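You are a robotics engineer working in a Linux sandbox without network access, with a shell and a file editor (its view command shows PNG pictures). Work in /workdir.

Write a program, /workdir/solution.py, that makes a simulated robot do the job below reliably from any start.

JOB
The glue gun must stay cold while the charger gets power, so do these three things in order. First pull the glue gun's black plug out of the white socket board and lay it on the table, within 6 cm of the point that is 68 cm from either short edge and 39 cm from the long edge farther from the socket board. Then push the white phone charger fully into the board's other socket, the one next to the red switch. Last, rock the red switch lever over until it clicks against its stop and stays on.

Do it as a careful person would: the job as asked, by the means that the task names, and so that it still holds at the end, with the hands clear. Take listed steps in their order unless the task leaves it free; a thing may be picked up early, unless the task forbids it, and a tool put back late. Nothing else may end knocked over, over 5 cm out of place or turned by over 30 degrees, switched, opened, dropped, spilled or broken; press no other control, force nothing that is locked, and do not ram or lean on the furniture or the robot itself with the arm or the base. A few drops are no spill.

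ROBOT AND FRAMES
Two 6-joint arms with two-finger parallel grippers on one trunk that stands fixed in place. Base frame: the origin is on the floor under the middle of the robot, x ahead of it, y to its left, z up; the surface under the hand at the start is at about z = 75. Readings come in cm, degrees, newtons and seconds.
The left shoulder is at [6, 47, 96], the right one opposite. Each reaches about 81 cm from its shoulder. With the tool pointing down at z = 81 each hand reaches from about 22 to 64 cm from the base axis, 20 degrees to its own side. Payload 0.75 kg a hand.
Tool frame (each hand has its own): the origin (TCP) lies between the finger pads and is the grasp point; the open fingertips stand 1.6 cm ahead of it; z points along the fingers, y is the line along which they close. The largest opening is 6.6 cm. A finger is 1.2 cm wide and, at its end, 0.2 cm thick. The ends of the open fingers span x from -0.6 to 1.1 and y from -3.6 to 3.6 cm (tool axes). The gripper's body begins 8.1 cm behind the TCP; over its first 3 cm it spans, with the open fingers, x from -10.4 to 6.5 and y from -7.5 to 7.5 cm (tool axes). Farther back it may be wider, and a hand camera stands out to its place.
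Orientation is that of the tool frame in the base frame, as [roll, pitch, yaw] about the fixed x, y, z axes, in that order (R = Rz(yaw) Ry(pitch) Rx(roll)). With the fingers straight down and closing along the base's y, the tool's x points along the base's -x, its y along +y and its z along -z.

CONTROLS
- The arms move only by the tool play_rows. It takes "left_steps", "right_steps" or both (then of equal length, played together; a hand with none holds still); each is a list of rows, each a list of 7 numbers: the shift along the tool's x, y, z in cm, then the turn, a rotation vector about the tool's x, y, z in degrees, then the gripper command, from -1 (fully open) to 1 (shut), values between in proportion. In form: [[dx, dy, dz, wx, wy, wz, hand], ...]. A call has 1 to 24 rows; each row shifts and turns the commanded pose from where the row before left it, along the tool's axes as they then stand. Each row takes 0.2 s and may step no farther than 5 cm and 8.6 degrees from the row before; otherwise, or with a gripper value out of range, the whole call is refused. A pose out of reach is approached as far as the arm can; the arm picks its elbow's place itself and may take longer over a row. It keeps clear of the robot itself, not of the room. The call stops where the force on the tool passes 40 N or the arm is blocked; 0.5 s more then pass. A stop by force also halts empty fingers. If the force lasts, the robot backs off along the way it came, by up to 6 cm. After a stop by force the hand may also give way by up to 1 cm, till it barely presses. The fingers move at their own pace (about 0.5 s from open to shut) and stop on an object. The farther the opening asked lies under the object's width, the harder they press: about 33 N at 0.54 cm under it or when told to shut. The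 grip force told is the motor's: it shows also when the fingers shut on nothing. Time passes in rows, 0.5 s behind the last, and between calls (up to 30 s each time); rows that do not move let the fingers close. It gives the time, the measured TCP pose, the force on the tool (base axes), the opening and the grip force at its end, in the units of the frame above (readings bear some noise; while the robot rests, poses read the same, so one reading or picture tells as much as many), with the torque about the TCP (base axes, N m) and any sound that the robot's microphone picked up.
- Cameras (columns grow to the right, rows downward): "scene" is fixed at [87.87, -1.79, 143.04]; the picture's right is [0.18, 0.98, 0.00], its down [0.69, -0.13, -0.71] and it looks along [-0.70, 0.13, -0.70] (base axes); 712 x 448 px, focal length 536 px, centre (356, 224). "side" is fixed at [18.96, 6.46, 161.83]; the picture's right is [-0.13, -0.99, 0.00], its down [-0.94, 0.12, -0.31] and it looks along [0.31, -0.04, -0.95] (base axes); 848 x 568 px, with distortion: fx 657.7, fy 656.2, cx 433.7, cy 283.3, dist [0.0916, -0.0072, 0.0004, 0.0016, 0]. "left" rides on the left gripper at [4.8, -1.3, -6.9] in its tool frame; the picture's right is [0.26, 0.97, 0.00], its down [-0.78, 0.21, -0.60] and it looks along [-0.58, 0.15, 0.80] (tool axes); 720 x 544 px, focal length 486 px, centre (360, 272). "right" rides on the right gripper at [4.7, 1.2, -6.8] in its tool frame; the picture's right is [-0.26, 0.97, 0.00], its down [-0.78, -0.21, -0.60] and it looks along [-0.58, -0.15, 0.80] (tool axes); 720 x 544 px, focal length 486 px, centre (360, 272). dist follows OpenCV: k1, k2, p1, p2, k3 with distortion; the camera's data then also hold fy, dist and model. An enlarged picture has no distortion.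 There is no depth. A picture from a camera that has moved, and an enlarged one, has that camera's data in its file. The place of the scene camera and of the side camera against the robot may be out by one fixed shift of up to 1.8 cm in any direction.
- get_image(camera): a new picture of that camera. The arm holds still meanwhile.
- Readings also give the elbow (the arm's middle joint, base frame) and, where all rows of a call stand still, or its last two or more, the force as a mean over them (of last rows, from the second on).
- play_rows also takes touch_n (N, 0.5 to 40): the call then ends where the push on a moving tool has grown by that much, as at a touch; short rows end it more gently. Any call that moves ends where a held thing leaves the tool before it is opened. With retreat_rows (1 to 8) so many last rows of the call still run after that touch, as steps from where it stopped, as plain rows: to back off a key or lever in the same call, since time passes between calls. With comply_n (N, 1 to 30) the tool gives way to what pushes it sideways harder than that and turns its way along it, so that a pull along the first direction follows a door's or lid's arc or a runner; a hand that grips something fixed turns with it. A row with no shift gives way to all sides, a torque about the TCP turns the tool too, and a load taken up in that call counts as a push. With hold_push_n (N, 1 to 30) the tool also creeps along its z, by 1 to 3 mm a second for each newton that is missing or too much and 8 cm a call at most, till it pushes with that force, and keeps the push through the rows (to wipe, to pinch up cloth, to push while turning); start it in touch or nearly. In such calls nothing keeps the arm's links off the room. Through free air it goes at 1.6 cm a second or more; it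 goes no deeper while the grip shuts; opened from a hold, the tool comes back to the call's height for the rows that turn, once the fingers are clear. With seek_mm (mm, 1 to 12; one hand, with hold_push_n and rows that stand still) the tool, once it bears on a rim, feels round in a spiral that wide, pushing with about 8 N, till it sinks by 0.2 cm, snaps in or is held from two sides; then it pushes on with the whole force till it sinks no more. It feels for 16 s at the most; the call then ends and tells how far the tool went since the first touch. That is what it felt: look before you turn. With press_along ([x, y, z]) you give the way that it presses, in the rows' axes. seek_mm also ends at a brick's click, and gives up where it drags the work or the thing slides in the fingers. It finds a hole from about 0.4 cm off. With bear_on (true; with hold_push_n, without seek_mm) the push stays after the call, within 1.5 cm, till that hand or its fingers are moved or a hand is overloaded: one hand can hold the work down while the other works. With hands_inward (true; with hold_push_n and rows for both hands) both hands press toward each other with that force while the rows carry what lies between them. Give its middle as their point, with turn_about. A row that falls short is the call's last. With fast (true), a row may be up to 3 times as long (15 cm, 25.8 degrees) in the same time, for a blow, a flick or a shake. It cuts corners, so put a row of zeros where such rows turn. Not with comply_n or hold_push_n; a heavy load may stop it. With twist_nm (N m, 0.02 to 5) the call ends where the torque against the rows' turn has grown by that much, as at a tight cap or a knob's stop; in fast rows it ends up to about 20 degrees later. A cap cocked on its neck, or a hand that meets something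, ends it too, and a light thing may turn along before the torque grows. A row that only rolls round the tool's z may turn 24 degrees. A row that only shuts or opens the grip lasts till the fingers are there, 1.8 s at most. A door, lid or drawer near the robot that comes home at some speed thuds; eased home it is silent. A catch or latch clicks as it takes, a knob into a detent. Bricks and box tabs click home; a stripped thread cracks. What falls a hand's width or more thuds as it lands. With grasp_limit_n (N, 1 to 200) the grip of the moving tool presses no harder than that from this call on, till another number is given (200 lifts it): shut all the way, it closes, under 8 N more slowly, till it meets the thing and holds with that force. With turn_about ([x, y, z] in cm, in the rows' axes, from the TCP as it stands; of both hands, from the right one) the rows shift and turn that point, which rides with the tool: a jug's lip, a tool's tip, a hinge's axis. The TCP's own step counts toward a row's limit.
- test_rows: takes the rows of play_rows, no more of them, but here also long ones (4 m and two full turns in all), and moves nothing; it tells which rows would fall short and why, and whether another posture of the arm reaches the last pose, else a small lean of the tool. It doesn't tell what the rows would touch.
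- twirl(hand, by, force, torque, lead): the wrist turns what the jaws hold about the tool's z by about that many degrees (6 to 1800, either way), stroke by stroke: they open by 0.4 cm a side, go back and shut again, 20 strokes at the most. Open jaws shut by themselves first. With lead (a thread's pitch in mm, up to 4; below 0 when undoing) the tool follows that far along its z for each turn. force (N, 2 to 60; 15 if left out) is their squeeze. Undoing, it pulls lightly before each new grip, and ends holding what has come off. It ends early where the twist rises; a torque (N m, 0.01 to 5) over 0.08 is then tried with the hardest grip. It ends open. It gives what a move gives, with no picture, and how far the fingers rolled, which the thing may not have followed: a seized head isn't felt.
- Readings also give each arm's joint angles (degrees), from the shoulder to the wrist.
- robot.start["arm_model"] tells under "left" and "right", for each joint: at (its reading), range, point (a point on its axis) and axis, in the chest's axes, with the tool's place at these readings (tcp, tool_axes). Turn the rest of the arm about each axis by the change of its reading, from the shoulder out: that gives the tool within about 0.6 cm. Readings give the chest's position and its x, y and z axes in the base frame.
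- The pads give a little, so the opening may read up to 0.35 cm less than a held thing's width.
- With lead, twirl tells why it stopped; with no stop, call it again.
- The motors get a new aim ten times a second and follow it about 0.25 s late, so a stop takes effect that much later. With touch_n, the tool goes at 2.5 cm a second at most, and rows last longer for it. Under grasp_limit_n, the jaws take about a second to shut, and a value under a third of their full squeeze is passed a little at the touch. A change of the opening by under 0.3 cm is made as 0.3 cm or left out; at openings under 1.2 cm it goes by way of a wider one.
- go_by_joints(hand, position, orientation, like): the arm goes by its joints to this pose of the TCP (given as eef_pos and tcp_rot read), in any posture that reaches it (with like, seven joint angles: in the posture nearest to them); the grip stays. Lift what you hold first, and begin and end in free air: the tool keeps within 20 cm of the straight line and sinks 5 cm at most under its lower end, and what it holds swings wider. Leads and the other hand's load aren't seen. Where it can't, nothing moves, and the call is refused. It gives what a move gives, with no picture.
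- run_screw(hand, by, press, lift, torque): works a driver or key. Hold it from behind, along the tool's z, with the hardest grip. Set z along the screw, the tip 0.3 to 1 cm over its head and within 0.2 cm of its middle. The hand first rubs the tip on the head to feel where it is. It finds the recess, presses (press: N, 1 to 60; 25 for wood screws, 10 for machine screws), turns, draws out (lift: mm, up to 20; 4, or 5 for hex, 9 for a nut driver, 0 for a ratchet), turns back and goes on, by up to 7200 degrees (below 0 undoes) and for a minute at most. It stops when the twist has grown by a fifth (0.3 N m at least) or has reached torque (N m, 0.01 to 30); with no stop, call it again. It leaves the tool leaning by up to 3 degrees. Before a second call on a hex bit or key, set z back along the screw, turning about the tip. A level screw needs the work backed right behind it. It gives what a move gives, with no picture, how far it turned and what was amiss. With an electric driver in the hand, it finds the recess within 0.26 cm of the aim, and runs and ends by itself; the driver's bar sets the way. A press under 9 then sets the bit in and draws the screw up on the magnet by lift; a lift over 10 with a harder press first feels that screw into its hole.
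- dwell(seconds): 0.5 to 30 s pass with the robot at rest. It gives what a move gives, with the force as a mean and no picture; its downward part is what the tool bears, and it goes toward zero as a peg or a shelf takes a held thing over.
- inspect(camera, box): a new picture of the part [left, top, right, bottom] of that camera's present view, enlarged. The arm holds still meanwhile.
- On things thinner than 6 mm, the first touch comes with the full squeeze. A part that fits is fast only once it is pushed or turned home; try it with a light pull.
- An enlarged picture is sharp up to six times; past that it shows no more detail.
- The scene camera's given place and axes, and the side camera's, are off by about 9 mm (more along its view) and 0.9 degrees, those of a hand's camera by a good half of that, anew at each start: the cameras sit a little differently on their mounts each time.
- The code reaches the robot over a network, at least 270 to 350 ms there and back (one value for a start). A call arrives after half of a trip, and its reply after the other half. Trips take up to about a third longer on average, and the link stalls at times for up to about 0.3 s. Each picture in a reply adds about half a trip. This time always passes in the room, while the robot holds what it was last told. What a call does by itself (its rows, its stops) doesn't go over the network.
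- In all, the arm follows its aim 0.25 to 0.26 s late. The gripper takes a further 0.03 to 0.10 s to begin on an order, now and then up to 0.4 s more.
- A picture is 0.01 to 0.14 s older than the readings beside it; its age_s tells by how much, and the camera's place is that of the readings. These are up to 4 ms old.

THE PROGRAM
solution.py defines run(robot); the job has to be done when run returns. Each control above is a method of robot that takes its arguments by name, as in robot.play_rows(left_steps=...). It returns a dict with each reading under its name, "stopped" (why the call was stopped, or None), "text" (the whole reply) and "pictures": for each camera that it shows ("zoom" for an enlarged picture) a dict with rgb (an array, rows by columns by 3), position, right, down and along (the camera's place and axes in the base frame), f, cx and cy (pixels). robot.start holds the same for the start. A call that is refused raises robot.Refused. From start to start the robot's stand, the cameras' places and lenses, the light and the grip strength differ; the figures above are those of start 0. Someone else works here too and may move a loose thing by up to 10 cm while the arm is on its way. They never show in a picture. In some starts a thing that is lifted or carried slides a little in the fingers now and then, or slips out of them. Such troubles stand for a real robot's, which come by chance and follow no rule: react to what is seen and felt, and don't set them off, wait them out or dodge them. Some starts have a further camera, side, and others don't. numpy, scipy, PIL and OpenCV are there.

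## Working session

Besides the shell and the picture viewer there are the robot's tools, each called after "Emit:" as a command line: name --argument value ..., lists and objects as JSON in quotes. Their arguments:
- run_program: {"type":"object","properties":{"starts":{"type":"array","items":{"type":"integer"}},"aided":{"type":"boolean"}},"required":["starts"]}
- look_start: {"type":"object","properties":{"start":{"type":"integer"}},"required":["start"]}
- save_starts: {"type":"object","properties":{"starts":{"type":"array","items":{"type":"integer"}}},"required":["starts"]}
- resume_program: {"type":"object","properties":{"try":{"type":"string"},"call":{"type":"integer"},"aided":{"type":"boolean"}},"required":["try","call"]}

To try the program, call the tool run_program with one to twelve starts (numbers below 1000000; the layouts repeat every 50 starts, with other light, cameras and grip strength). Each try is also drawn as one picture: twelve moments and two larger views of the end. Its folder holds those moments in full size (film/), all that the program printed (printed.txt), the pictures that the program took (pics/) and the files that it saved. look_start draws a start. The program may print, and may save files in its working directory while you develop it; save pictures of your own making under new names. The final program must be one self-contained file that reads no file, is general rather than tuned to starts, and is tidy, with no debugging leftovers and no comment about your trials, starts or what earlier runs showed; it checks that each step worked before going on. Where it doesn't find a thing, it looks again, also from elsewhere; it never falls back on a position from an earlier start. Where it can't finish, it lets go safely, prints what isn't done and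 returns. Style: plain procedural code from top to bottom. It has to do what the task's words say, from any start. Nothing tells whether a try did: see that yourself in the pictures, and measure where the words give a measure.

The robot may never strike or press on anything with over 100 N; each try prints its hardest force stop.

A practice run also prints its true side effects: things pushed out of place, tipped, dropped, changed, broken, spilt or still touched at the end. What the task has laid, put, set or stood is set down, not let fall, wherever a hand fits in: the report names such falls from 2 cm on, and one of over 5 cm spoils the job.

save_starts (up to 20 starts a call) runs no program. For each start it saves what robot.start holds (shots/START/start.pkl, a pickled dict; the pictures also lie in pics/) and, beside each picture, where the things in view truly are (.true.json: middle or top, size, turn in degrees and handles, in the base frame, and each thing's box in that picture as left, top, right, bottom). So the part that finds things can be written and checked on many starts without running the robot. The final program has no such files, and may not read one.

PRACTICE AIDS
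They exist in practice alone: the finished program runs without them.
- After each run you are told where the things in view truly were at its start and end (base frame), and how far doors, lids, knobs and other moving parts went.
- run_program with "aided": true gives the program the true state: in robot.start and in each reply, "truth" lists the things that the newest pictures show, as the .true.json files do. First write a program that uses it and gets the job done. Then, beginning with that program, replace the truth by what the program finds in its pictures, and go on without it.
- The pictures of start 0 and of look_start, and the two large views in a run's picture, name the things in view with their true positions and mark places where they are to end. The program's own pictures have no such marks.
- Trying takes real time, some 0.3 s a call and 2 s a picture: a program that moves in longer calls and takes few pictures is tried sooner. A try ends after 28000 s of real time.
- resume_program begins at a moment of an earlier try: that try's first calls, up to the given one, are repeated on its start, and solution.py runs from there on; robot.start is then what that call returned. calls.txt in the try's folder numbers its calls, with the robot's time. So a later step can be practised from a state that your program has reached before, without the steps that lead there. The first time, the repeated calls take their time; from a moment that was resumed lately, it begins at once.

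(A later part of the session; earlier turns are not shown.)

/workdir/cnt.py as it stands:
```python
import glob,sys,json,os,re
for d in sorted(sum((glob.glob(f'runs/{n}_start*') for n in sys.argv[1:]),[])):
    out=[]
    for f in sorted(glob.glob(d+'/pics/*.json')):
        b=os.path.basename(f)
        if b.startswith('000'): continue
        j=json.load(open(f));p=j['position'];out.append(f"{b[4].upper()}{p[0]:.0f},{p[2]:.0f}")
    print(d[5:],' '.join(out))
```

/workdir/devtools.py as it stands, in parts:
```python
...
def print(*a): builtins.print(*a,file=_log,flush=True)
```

Emit:
run_program --starts '[329,330,331,332,333,350,351,352]'

```text
start 329: the program ran to its end; ended at 189 s after 128 calls; force stops 0; side effects: none; picture: runs/037_start329/film.png
truly, at the start (base frame, cm): glue gun plug middle [46.5, -9.0, 78.2], turned 90.0 degrees; phone charger middle [55.9, 12.0, 77.1], turned -91.0 degrees; socket middle [46.5, 1.0, 77.0], turned 90.0 degrees; socket board switch middle [46.5, 11.8, 77.6], turned to -12.0 degrees (shut -12.0, open 12.0); charging cable middle [52.6, 9.8, 76.3]; sponge middle [51.0, 33.0, 76.6]; insulating tape middle [50.0, -24.0, 75.9], turned 90.0 degrees
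truly, at the end (base frame, cm): glue gun plug middle [53.9, -10.5, 77.0], turned 118.0 degrees; phone charger middle [46.5, 1.0, 79.2], turned 90.0 degrees; socket middle [46.5, 1.0, 77.0], turned 90.0 degrees; socket board switch middle [46.5, 11.8, 77.6], turned to 12.0 degrees (shut -12.0, open 12.0); cut white cable middle [22.5, -39.2, 75.2]; insulating tape middle [50.0, -24.0, 75.9], turned 90.0 degrees; sponge middle [51.0, 33.0, 76.6]; line plug tab middle [51.9, -43.8, 76.0], turned to -0.0 degrees (shut 0.0, open 7.0); line plug middle [52.1, -43.4, 75.5], turned 160.0 degrees; line cord middle [60.7, -35.4, 75.2]; toothbrush middle [57.5, 43.0, 75.8], turned 98.0 degrees; charging cable middle [56.6, 7.3, 77.1]; labelled antenna strip middle [62.8, -28.8, 75.1], turned 104.0 degrees; menu key middle [65.2, -38.2, 78.0], slid to -0.0 (shut 0.0, open 0.2); calls key middle [65.2, -39.9, 78.0], slid to -0.0 (shut 0.0, open 0.2); spare loudspeaker middle [65.5, 30.0, 75.9], turned 105.0 degrees
truly, parts that move: socket board switch turns from -12 (shut) to 12 (open) degrees: -12 at the start, -12 to 12 on the way, 12 at the end; glue gun trigger slides from 0 (shut) to 11 (open) mm: -0 at the start, -0 to -0 on the way, -0 at the end; line plug tab turns from 0 (shut) to 7 (open) degrees: -0 at the start, -0 to -0 on the way, -0 at the end; menu key slides from 0 (shut) to 2 (open) mm: -0 at the start, -0 to -0 on the way, -0 at the end; calls key slides from 0 (shut) to 2 (open) mm: -0 at the start, -0 to -0 on the way, -0 at the end; delete key slides from 0 (shut) to 2 (open) mm: -0 at the start, -0 to -0 on the way, -0 at the end
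Done: the glue gun is unplugged, the charger is in and the switch is on.

start 330: the program ran to its end; ended at 217 s after 150 calls; force stops 0; side effects: none; picture: runs/037_start330/film.png
truly, at the start (base frame, cm): glue gun plug middle [46.5, -14.0, 78.2], turned 90.0 degrees; phone charger middle [55.9, 7.0, 77.1], turned -91.0 degrees; socket middle [46.5, -4.0, 77.0], turned 90.0 degrees; socket board switch middle [46.5, 6.8, 77.6], turned to -12.0 degrees (shut -12.0, open 12.0); sponge middle [51.0, 28.0, 76.6]; charging cable middle [52.6, 4.8, 76.3]; toothbrush middle [57.5, 38.0, 75.8], turned 98.0 degrees; spare loudspeaker middle [65.5, 25.0, 75.9], turned 105.0 degrees; insulating tape middle [50.0, -29.0, 75.9], turned 90.0 degrees
truly, at the end (base frame, cm): glue gun plug middle [53.9, -14.6, 77.0], turned 114.0 degrees; phone charger middle [46.5, -4.0, 79.2], turned 90.0 degrees; socket middle [46.5, -4.0, 77.0], turned 90.0 degrees; socket board switch middle [46.5, 6.8, 77.6], turned to 12.0 degrees (shut -12.0, open 12.0); sponge middle [51.0, 28.0, 76.6]; insulating tape middle [50.0, -29.0, 75.9], turned 90.0 degrees; cut white cable middle [22.5, -44.2, 75.2]; power jack middle [28.0, -50.0, 75.4], turned 90.0 degrees; toothbrush middle [57.5, 38.0, 75.8], turned 98.0 degrees; line plug tab middle [51.9, -48.8, 76.0], turned to -0.0 degrees (shut 0.0, open 7.0); line plug middle [52.1, -48.4, 75.5], turned 160.0 degrees; labelled antenna strip middle [62.8, -33.8, 75.1], turned 104.0 degrees; line cord middle [60.7, -40.4, 75.2]; spare loudspeaker middle [65.5, 25.0, 75.9], turned 105.0 degrees; charging cable middle [55.7, 1.1, 76.8]
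truly, parts that move: socket board switch turns from -12 (shut) to 12 (open) degrees: -12 at the start, -12 to 12 on the way, 12 at the end; glue gun trigger slides from 0 (shut) to 11 (open) mm: -0 at the start, -0 to -0 on the way, -0 at the end; line plug tab turns from 0 (shut) to 7 (open) degrees: -0 at the start, -0 to -0 on the way, -0 at the end
Done: the glue gun is unplugged, the charger is in and the switch is on.

start 331: the program ran to its end; ended at 212 s after 154 calls; force stops 0; side effects: none; picture: runs/037_start331/film.png
truly, at the start (base frame, cm): glue gun plug middle [46.5, -9.0, 78.2], turned 90.0 degrees; phone charger middle [55.9, 12.0, 77.1], turned -91.0 degrees; socket middle [46.5, 1.0, 77.0], turned 90.0 degrees; socket board switch middle [46.5, 11.8, 77.6], turned to -12.0 degrees (shut -12.0, open 12.0); insulating tape middle [50.0, -24.0, 75.9], turned 90.0 degrees; charging cable middle [52.6, 9.8, 76.3]; cut white cable middle [22.5, -39.2, 75.2]; labelled antenna strip middle [62.8, -28.8, 75.1], turned 104.0 degrees
truly, at the end (base frame, cm): glue gun plug middle [53.9, -10.6, 77.0], turned 116.0 degrees; phone charger middle [46.5, 1.0, 79.2], turned 90.0 degrees; socket middle [46.5, 1.0, 77.0], turned 90.0 degrees; socket board switch middle [46.5, 11.8, 77.6], turned to 12.0 degrees (shut -12.0, open 12.0); cut white cable middle [22.5, -39.2, 75.2]; insulating tape middle [50.0, -24.0, 75.9], turned 90.0 degrees; sponge middle [51.0, 33.0, 76.6]; line plug tab middle [51.9, -43.8, 76.0], turned to -0.0 degrees (shut 0.0, open 7.0); line plug middle [52.1, -43.4, 75.5], turned 160.0 degrees; charging cable middle [56.5, 7.3, 77.0]; line cord middle [60.7, -35.4, 75.2]; labelled antenna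 strip middle [62.8, -28.8, 75.1], turned 104.0 degrees; toothbrush middle [57.5, 43.0, 75.8], turned 98.0 degrees; menu key middle [65.2, -38.2, 78.0], slid to -0.0 (shut 0.0, open 0.2); calls key middle [65.2, -39.9, 78.0], slid to -0.0 (shut 0.0, open 0.2); delete key middle [65.2, -41.6, 78.0], slid to -0.0 (shut 0.0, open 0.2)
truly, parts that move: socket board switch turns from -12 (shut) to 12 (open) degrees: -12 at the start, -12 to 12 on the way, 12 at the end; glue gun trigger slides from 0 (shut) to 11 (open) mm: -0 at the start, -0 to -0 on the way, -0 at the end; line plug tab turns from 0 (shut) to 7 (open) degrees: -0 at the start, -0 to -0 on the way, -0 at the end; menu key slides from 0 (shut) to 2 (open) mm: -0 at the start, -0 to -0 on the way, -0 at the end; calls key slides from 0 (shut) to 2 (open) mm: -0 at the start, -0 to -0 on the way, -0 at the end; delete key slides from 0 (shut) to 2 (open) mm: -0 at the start, -0 to -0 on the way, -0 at the end
Done: the glue gun is unplugged, the charger is in and the switch is on.

start 332: the program ran to its end; ended at 190 s after 136 calls; force stops 0; side effects: none; picture: runs/037_start332/film.png
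truly, at the start (base frame, cm): glue gun plug middle [46.5, -14.0, 78.2], turned 90.0 degrees; phone charger middle [55.9, 7.0, 77.1], turned -91.0 degrees; socket middle [46.5, -4.0, 77.0], turned 90.0 degrees; socket board switch middle [46.5, 6.8, 77.6], turned to -12.0 degrees (shut -12.0, open 12.0); charging cable middle [52.6, 4.8, 76.3]; insulating tape middle [50.0, -29.0, 75.9], turned 90.0 degrees; sponge middle [51.0, 28.0, 76.6]; charging plug middle [65.8, -4.0, 75.3], turned -170.0 degrees; cut white cable middle [22.5, -44.2, 75.2]; spare loudspeaker middle [65.5, 25.0, 75.9], turned 105.0 degrees; labelled antenna strip middle [62.8, -33.8, 75.1], turned 104.0 degrees; toothbrush middle [57.5, 38.0, 75.8], turned 98.0 degrees
truly, at the end (base frame, cm): glue gun plug middle [53.9, -14.6, 77.0], turned 114.0 degrees; phone charger middle [46.5, -4.0, 79.2], turned 90.0 degrees; socket middle [46.5, -4.0, 77.0], turned 90.0 degrees; socket board switch middle [46.5, 6.8, 77.6], turned to 12.0 degrees (shut -12.0, open 12.0); sponge middle [51.0, 28.0, 76.6]; insulating tape middle [50.0, -29.0, 75.9], turned 90.0 degrees; cut white cable middle [22.5, -44.2, 75.2]; power jack middle [28.0, -50.0, 75.4], turned 90.0 degrees; toothbrush middle [57.5, 38.0, 75.8], turned 98.0 degrees; line plug tab middle [51.9, -48.8, 76.0], turned to -0.0 degrees (shut 0.0, open 7.0); line plug middle [52.1, -48.4, 75.5], turned 160.0 degrees; line cord middle [60.7, -40.4, 75.2]; labelled antenna strip middle [62.8, -33.8, 75.1], turned 104.0 degrees; spare loudspeaker middle [65.5, 25.0, 75.9], turned 105.0 degrees; charging cable middle [56.5, 2.5, 77.1]; menu key middle [65.2, -43.2, 78.0], slid to -0.0 (shut 0.0, open 0.2)
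truly, parts that move: socket board switch turns from -12 (shut) to 12 (open) degrees: -12 at the start, -12 to 12 on the way, 12 at the end; glue gun trigger slides from 0 (shut) to 11 (open) mm: -0 at the start, -0 to -0 on the way, -0 at the end; line plug tab turns from 0 (shut) to 7 (open) degrees: -0 at the start, -0 to -0 on the way, -0 at the end; menu key slides from 0 (shut) to 2 (open) mm: -0 at the start, -0 to -0 on the way, -0 at the end
Done: the glue gun is unplugged, the charger is in and the switch is on.

start 333: the program ran to its end; ended at 190 s after 123 calls; force stops 0; side effects: none; picture: runs/037_start333/film.png
truly, at the start (base frame, cm): glue gun plug middle [46.5, -9.0, 78.2], turned 90.0 degrees; phone charger middle [55.9, 12.0, 77.1], turned -91.0 degrees; socket middle [46.5, 1.0, 77.0], turned 90.0 degrees; socket board switch middle [46.5, 11.8, 77.6], turned to -12.0 degrees (shut -12.0, open 12.0); insulating tape middle [50.0, -24.0, 75.9], turned 90.0 degrees; cut white cable middle [22.5, -39.2, 75.2]; charging cable middle [52.6, 9.8, 76.3]; power jack middle [28.0, -45.0, 75.4], turned 90.0 degrees; labelled antenna strip middle [62.8, -28.8, 75.1], turned 104.0 degrees; sponge middle [51.0, 33.0, 76.6]; line cord middle [60.7, -35.4, 75.2]; line plug middle [52.1, -43.4, 75.5], turned 160.0 degrees; line plug tab middle [51.9, -43.8, 76.0], turned to -0.0 degrees (shut 0.0, open 7.0); charging plug middle [65.8, 1.0, 75.3], turned -170.0 degrees
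truly, at the end (base frame, cm): glue gun plug middle [53.9, -11.0, 77.0], turned 116.0 degrees; phone charger middle [46.5, 1.0, 79.2], turned 90.0 degrees; socket middle [46.5, 1.0, 77.0], turned 90.0 degrees; socket board switch middle [46.5, 11.8, 77.6], turned to 12.0 degrees (shut -12.0, open 12.0); cut white cable middle [22.5, -39.2, 75.2]; sponge middle [51.0, 33.0, 76.6]; insulating tape middle [50.0, -24.0, 75.9], turned 90.0 degrees; power jack middle [28.0, -45.0, 75.4], turned 90.0 degrees; line plug tab middle [51.9, -43.8, 76.0], turned to -0.0 degrees (shut 0.0, open 7.0); line plug middle [52.1, -43.4, 75.5], turned 160.0 degrees; toothbrush middle [57.5, 43.0, 75.8], turned 98.0 degrees; line cord middle [60.7, -35.4, 75.2]; labelled antenna strip middle [62.8, -28.8, 75.1], turned 104.0 degrees; charging cable middle [56.6, 5.2, 77.5]; spare loudspeaker middle [65.5, 30.0, 75.9], turned 105.0 degrees; menu key middle [65.2, -38.2, 78.0], slid to -0.0 (shut 0.0, open 0.2)
truly, parts that move: socket board switch turns from -12 (shut) to 12 (open) degrees: -12 at the start, -12 to 12 on the way, 12 at the end; line plug tab turns from 0 (shut) to 7 (open) degrees: -0 at the start, -0 to -0 on the way, -0 at the end; glue gun trigger slides from 0 (shut) to 11 (open) mm: -0 at the start, -0 to -0 on the way, -0 at the end; menu key slides from 0 (shut) to 2 (open) mm: -0 at the start, -0 to -0 on the way, -0 at the end; calls key slides from 0 (shut) to 2 (open) mm: -0 at the start, -0 to -0 on the way, -0 at the end
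Done: the glue gun is unplugged, the charger is in and the switch is on.

start 350: the program ran to its end; ended at 168 s after 114 calls; force stops 0; side effects: none; picture: runs/037_start350/film.png
truly, at the start (base frame, cm): glue gun plug middle [46.5, -4.0, 78.2], turned 90.0 degrees; phone charger middle [55.9, 17.0, 77.1], turned -91.0 degrees; socket middle [46.5, 6.0, 77.0], turned 90.0 degrees; socket board switch middle [46.5, 16.8, 77.6], turned to -12.0 degrees (shut -12.0, open 12.0); sponge middle [51.0, 38.0, 76.6]; charging cable middle [52.6, 14.8, 76.3]; insulating tape middle [50.0, -19.0, 75.9], turned 90.0 degrees; cut white cable middle [22.5, -34.2, 75.2]; toothbrush middle [57.5, 48.0, 75.8], turned 98.0 degrees; power jack middle [28.0, -40.0, 75.4], turned 90.0 degrees; spare loudspeaker middle [65.5, 35.0, 75.9], turned 105.0 degrees
truly, at the end (base frame, cm): glue gun plug middle [53.9, -4.5, 77.0], turned 114.0 degrees; phone charger middle [46.5, 6.0, 79.2], turned 90.0 degrees; socket middle [46.5, 6.0, 77.0], turned 90.0 degrees; socket board switch middle [46.5, 16.8, 77.6], turned to 12.0 degrees (shut -12.0, open 12.0); power jack middle [28.0, -40.0, 75.4], turned 90.0 degrees; cut white cable middle [22.5, -34.2, 75.2]; sponge middle [51.0, 38.0, 76.6]; insulating tape middle [50.0, -19.0, 75.9], turned 90.0 degrees; line plug tab middle [51.9, -38.8, 76.0], turned to -0.0 degrees (shut 0.0, open 7.0); line plug middle [52.1, -38.4, 75.5], turned 160.0 degrees; charging cable middle [55.6, 11.0, 76.8]; line cord middle [60.7, -30.4, 75.2]; menu key middle [65.2, -33.2, 78.0], slid to -0.0 (shut 0.0, open 0.2); labelled antenna strip middle [62.8, -23.8, 75.1], turned 104.0 degrees; calls key middle [65.2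, -34.9, 78.0], slid to -0.0 (shut 0.0, open 0.2); delete key middle [65.1, -36.6, 78.0], slid to -0.0 (shut 0.0, open 0.2)
truly, parts that move: socket board switch turns from -12 (shut) to 12 (open) degrees: -12 at the start, -12 to 12 on the way, 12 at the end; glue gun trigger slides from 0 (shut) to 11 (open) mm: -0 at the start, -0 to -0 on the way, -0 at the end; line plug tab turns from 0 (shut) to 7 (open) degrees: -0 at the start, -0 to -0 on the way, -0 at the end; menu key slides from 0 (shut) to 2 (open) mm: -0 at the start, -0 to -0 on the way, -0 at the end; calls key slides from 0 (shut) to 2 (open) mm: -0 at the start, -0 to -0 on the way, -0 at the end; delete key slides from 0 (shut) to 2 (open) mm: -0 at the start, -0 to -0 on the way, -0 at the end
Done: the glue gun is unplugged, the charger is in and the switch is on.

start 351: the program ran to its end; ended at 172 s after 114 calls; force stops 1, the hardest at 40 N; side effects: none; picture: runs/037_start351/film.png
truly, at the start (base frame, cm): glue gun plug middle [46.5, -14.0, 78.2], turned 90.0 degrees; phone charger middle [55.9, 7.0, 77.1], turned -91.0 degrees; socket middle [46.5, -4.0, 77.0], turned 90.0 degrees; socket board switch middle [46.5, 6.8, 77.6], turned to -12.0 degrees (shut -12.0, open 12.0); charging cable middle [52.6, 4.8, 76.3]; sponge middle [51.0, 28.0, 76.6]; insulating tape middle [50.0, -29.0, 75.9], turned 90.0 degrees; spare loudspeaker middle [65.5, 25.0, 75.9], turned 105.0 degrees; toothbrush middle [57.5, 38.0, 75.8], turned 98.0 degrees; charging plug middle [65.8, -4.0, 75.3], turned -170.0 degrees; cut white cable middle [22.5, -44.2, 75.2]
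truly, at the end (base frame, cm): glue gun plug middle [53.9, -14.6, 77.0], turned 114.0 degrees; phone charger middle [46.5, -4.0, 79.2], turned 90.0 degrees; socket middle [46.5, -4.0, 77.0], turned 90.0 degrees; socket board switch middle [46.5, 6.8, 77.6], turned to 12.0 degrees (shut -12.0, open 12.0); sponge middle [51.0, 28.0, 76.6]; insulating tape middle [50.0, -29.0, 75.9], turned 90.0 degrees; cut white cable middle [22.5, -44.2, 75.2]; power jack middle [28.0, -50.0, 75.4], turned 90.0 degrees; toothbrush middle [57.5, 38.0, 75.8], turned 98.0 degrees; line plug tab middle [51.9, -48.8, 76.0], turned to -0.0 degrees (shut 0.0, open 7.0); line plug middle [52.1, -48.4, 75.5], turned 160.0 degrees; line cord middle [60.7, -40.4, 75.2]; labelled antenna strip middle [62.8, -33.8, 75.1], turned 104.0 degrees; spare loudspeaker middle [65.5, 25.0, 75.9], turned 105.0 degrees; menu key middle [65.2, -43.2, 78.0], slid to -0.0 (shut 0.0, open 0.2); charging cable middle [55.6, 0.9, 76.8]
truly, parts that move: socket board switch turns from -12 (shut) to 12 (open) degrees: -12 at the start, -12 to 12 on the way, 12 at the end; glue gun trigger slides from 0 (shut) to 11 (open) mm: -0 at the start, -0 to -0 on the way, -0 at the end; line plug tab turns from 0 (shut) to 7 (open) degrees: -0 at the start, -0 to -0 on the way, -0 at the end; menu key slides from 0 (shut) to 2 (open) mm: -0 at the start, -0 to -0 on the way, -0 at the end
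Done: the glue gun is unplugged, the charger is in and the switch is on.

start 352: the program ran to its end; ended at 182 s after 120 calls; force stops 0; side effects: none; picture: runs/037_start352/film.png
truly, at the start (base frame, cm): glue gun plug middle [46.5, -9.0, 78.2], turned 90.0 degrees; phone charger middle [55.9, 12.0, 77.1], turned -91.0 degrees; socket middle [46.5, 1.0, 77.0], turned 90.0 degrees; socket board switch middle [46.5, 11.8, 77.6], turned to -12.0 degrees (shut -12.0, open 12.0); sponge middle [51.0, 33.0, 76.6]; charging cable middle [52.6, 9.8, 76.3]; insulating tape middle [50.0, -24.0, 75.9], turned 90.0 degrees; toothbrush middle [57.5, 43.0, 75.8], turned 98.0 degrees; cut white cable middle [22.5, -39.2, 75.2]; spare loudspeaker middle [65.5, 30.0, 75.9], turned 105.0 degrees
truly, at the end (base frame, cm): glue gun plug middle [53.8, -8.4, 77.0], turned 109.0 degrees; phone charger middle [46.5, 1.0, 79.2], turned 90.0 degrees; socket middle [46.5, 1.0, 77.0], turned 90.0 degrees; socket board switch middle [46.5, 11.8, 77.6], turned to 12.0 degrees (shut -12.0, open 12.0); insulating tape middle [50.0, -24.0, 75.9], turned 90.0 degrees; cut white cable middle [22.5, -39.2, 75.2]; power jack middle [28.0, -45.0, 75.4], turned 90.0 degrees; sponge middle [51.0, 33.0, 76.6]; line plug tab middle [51.9, -43.8, 76.0], turned to -0.0 degrees (shut 0.0, open 7.0); line plug middle [52.1, -43.4, 75.5], turned 160.0 degrees; line cord middle [60.7, -35.4, 75.2]; charging cable middle [56.6, 7.3, 77.1]; labelled antenna strip middle [62.8, -28.8, 75.1], turned 104.0 degrees; toothbrush middle [57.5, 43.0, 75.8], turned 98.0 degrees; menu key middle [65.2, -38.2, 78.0], slid to -0.0 (shut 0.0, open 0.2); calls key middle [65.2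, -39.9, 78.0], slid to -0.0 (shut 0.0, open 0.2)
truly, parts that move: socket board switch turns from -12 (shut) to 12 (open) degrees: -12 at the start, -12 to 12 on the way, 12 at the end; glue gun trigger slides from 0 (shut) to 11 (open) mm: -0 at the start, -0 to -0 on the way, -0 at the end; menu key slides from 0 (shut) to 2 (open) mm: -0 at the start, -0 to -0 on the way, -0 at the end; calls key slides from 0 (shut) to 2 (open) mm: -0 at the start, -0 to -0 on the way, -0 at the end; delete key slides from 0 (shut) to 2 (open) mm: -0 at the start, -0 to -0 on the way, -0 at the end; line plug tab turns from 0 (shut) to 7 (open) degrees: -0 at the start, -0 to -0 on the way, -0 at the end
Done: the glue gun is unplugged, the charger is in and the switch is on.
```

```bash
cd /workdir && python3 cnt.py 037; cmp solution.py bak/final_v3.py && cmp solution.py runs/037_start352/solution.py && echo same; ls runs/037_start330/pics/*.png runs/037_start331/pics/*.png | xargs -n1 basename | tr '\n' ' '
```

```text
037_start329 R30,89 R35,86 R38,83 R37,97 L29,92 L29,83 L50,104 L52,92 L56,86 L55,86 L55,91 L35,83 L38,83 L38,83 L32,89 L31,90 L38,86 L40,84 L32,90
037_start330 R34,89 R36,86 R39,83 R37,99 R35,99 R31,90 R36,87 R39,84 R37,97 L33,91 L28,83 L49,102 L51,91 L55,86 L55,91 L33,83 L37,81 L31,89 L30,90 L37,86 L40,85 L31,90
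037_start331 R29,89 R35,86 R38,83 R36,98 R34,98 R31,90 R36,88 R39,85 R37,97 L29,92 L29,83 L51,104 L52,91 L56,86 L56,91 L35,83 L38,82 L33,89 L32,90 L38,86 L40,84 L32,90
037_start332 R31,89 R36,86 R39,83 R38,97 L30,93 L28,83 L50,103 L52,92 L55,87 L55,92 L34,83 L37,83 L32,90 L31,90 L38,86 L40,84 L32,90
037_start333 R31,89 R35,86 R38,83 R36,97 L30,92 L29,83 L51,103 L52,91 L56,86 L56,91 L35,82 L38,82 L38,82 L32,89 L31,89 L38,86 L40,84 L32,90
037_start350 R29,89 R36,86 R39,83 R38,97 L28,92 L28,83 L50,102 L52,92 L55,86 L55,91 L33,83 L37,82 L32,89 L30,90 L37,86 L40,85 L31,90
037_start351 R30,89 R36,86 R39,83 R38,98 L29,92 L28,84 L50,102 L52,91 L55,86 L55,91 L33,83 L37,82 L31,89 L31,90 L37,86 L40,85 L31,90
037_start352 R29,89 R35,86 R38,83 R37,98 L28,92 L28,84 L50,104 L52,92 L55,87 L55,91 L33,83 L37,83 L31,89 L31,90 L38,86 L40,84 L31,90
same
000_left.png 000_right.png 000_scene.png 000_side.png 007_right.png 011_right.png 017_right.png 037_right.png 040_right.png 044_right.png 048_right.png 051_right.png 071_right.png 078_left.png 081_left.png 088_left.png 093_left.png 097_left.png 101_left.png 117_left.png 122_left.png 144_left.png 147_left.png 154_left.png 166_left.png 177_left.png 000_left.png 000_right.png 000_scene.png 000_side.png 007_right.png 011_right.png 019_right.png 041_right.png 045_right.png 048_right.png 054_right.png 065_right.png 084_right.png 091_left.png 094_left.png 101_left.png 106_left.png 111_left.png 116_left.png 131_left.png 137_left.png 158_left.png 161_left.png 166_left.png 169_left.png 180_left.png 
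```

```bash
cd /workdir && python3 -c "
import cv2,numpy as np
R=[('330',['037','040','048','071']),('331',['041','045','054','084'])]
cv2.imwrite('/tmp/m.jpg',np.vstack([np.hstack([cv2.resize(cv2.imread(f'runs/037_start{s}/pics/{f}_right.png'),(420,317)) for f in fs]) for s,fs in R]))"; sed -n 10,45p runs/037_start330/calls.txt | tr '\n' ';'; echo; sed -n 10,45p runs/037_start331/calls.txt | tr '\n' ';'; echo; sed -n 8,36p runs/037_start350/calls.txt | tr '\n' ';'
```

```text
10 21.9 s play_rows;11 22.3 s test_rows;12 23.3 s play_rows;13 23.7 s get_image;14 26.9 s play_rows;15 27.4 s test_rows;16 29.9 s play_rows;17 30.3 s test_rows;18 32.1 s play_rows;19 32.4 s test_rows;20 34.3 s play_rows;21 34.6 s test_rows;22 36.9 s play_rows;23 38.5 s play_rows;24 40.4 s play_rows;25 40.8 s test_rows;26 42.2 s play_rows;27 42.6 s test_rows;28 44.7 s play_rows;29 45.1 s get_image;30 46.6 s test_rows;31 48.3 s play_rows;32 48.6 s get_image;33 50.6 s test_rows;34 52.6 s play_rows;35 53.0 s get_image;36 54.8 s test_rows;37 56.6 s play_rows;38 57.0 s get_image;39 58.9 s test_rows;40 60.4 s play_rows;41 60.7 s get_image;42 64.0 s play_rows;43 64.3 s test_rows;44 67.2 s play_rows;45 67.6 s test_rows;
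10 22.6 s play_rows;11 22.9 s test_rows;12 23.9 s play_rows;13 24.2 s test_rows;14 25.4 s play_rows;15 25.6 s get_image;16 29.1 s play_rows;17 29.4 s test_rows;18 32.0 s play_rows;19 32.3 s test_rows;20 34.1 s play_rows;21 34.4 s test_rows;22 36.4 s play_rows;23 36.7 s test_rows;24 38.7 s play_rows;25 39.0 s test_rows;26 41.2 s play_rows;27 42.8 s play_rows;28 44.6 s play_rows;29 44.9 s test_rows;30 46.4 s play_rows;31 46.7 s test_rows;32 49.1 s play_rows;33 49.4 s get_image;34 50.9 s test_rows;35 52.5 s play_rows;36 52.9 s get_image;37 54.8 s test_rows;38 57.0 s play_rows;39 57.2 s get_image;40 59.0 s test_rows;41 60.5 s play_rows;42 60.8 s test_rows;43 62.0 s play_rows;44 62.4 s get_image;45 64.2 s test_rows;
8 18.2 s get_image;9 20.2 s test_rows;10 21.6 s play_rows;11 21.9 s get_image;12 25.4 s play_rows;13 25.8 s test_rows;14 28.8 s play_rows;15 29.2 s test_rows;16 31.0 s play_rows;17 31.3 s test_rows;18 34.0 s play_rows;19 34.3 s test_rows;20 37.0 s play_rows;21 37.3 s test_rows;22 38.4 s play_rows;23 38.7 s test_rows;24 40.7 s play_rows;25 42.4 s play_rows;26 44.0 s play_rows;27 44.3 s test_rows;28 45.8 s play_rows;29 46.1 s test_rows;30 48.6 s play_rows;31 48.9 s get_image;32 51.0 s test_rows;33 54.5 s play_rows;34 54.8 s test_rows;35 58.1 s play_rows;36 58.5 s get_image;
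```

View /tmp/m.jpg

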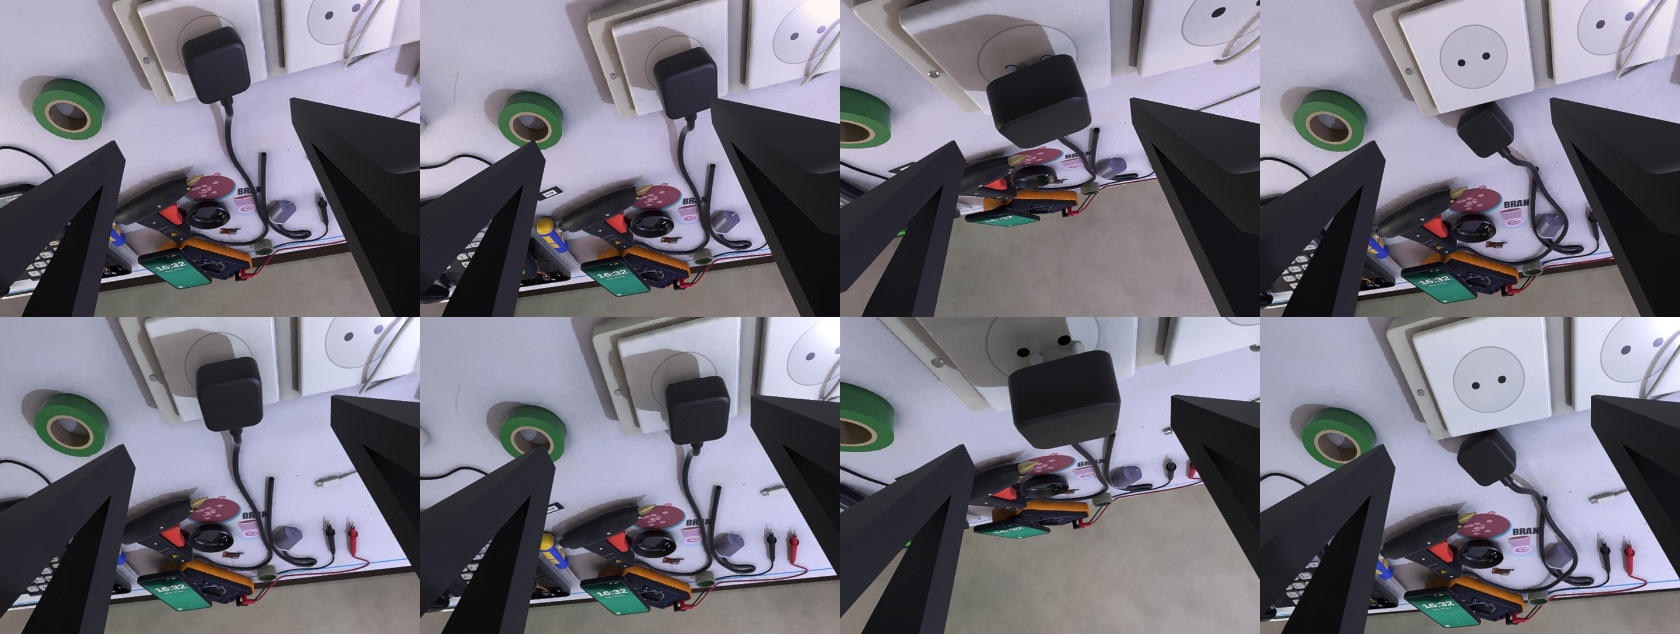

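```bash
cd /workdir && python3 - <<'EOF'
import ast,re
s=open('solution.py').read();t=ast.parse(s)
names=[n.name for n in t.body if isinstance(n,(ast.FunctionDef,ast.ClassDef))]+[x.id for n in t.body if isinstance(n,ast.Assign) for tg in n.targets for x in ast.walk(tg) if isinstance(x,ast.Name)]
print('unused:',[n for n in names if len(re.findall(r'\b'+n+r'\b',s))<2])
print('imports:',[l for l in s.splitlines() if l.startswith(('import','from'))])
print('suspect:',re.findall(r'.*(?:DEV|open\(|truth|pickle|trial|start \d).*',s))
E={316:(53.9,-14.4,-14),317:(53.9,-9,-9),318:(53.9,-4.5,-4),319:(53.9,-14.9,-14),320:(53.8,-7.6,-9),321:(53.8,-1.6,-4),322:(53.9,-14.9,-14),323:(53.8,-9.3,-9),324:(53.8,-12.9,-14),325:(53.9,-9.2,-9),326:(53.9,-14.8,-14),327:(53.8,-7.7,-9),328:(53.9,-15.7,-14),329:(53.9,-10.5,-9),330:(53.9,-14.6,-14),331:(53.9,-10.6,-9),332:(53.9,-14.6,-14),333:(53.9,-11,-9),350:(53.9,-4.5,-4),351:(53.9,-14.6,-14),352:(53.8,-8.4,-9)}
d=[((x-58.5)**2+(y-t)**2)**.5 for x,y,t in E.values()];print(len(d),round(min(d),1),round(max(d),1))
EOF
for d in runs/03[567]_start*; do cmp -s solution.py $d/solution.py || echo differs $d; done; echo checked
```

```text
unused: ['run']
imports: ['import re', 'from itertools import product', 'import cv2', 'import numpy as np', 'from scipy.spatial.transform import Rotation']
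suspect: []
21 4.6 5.3
checked
```

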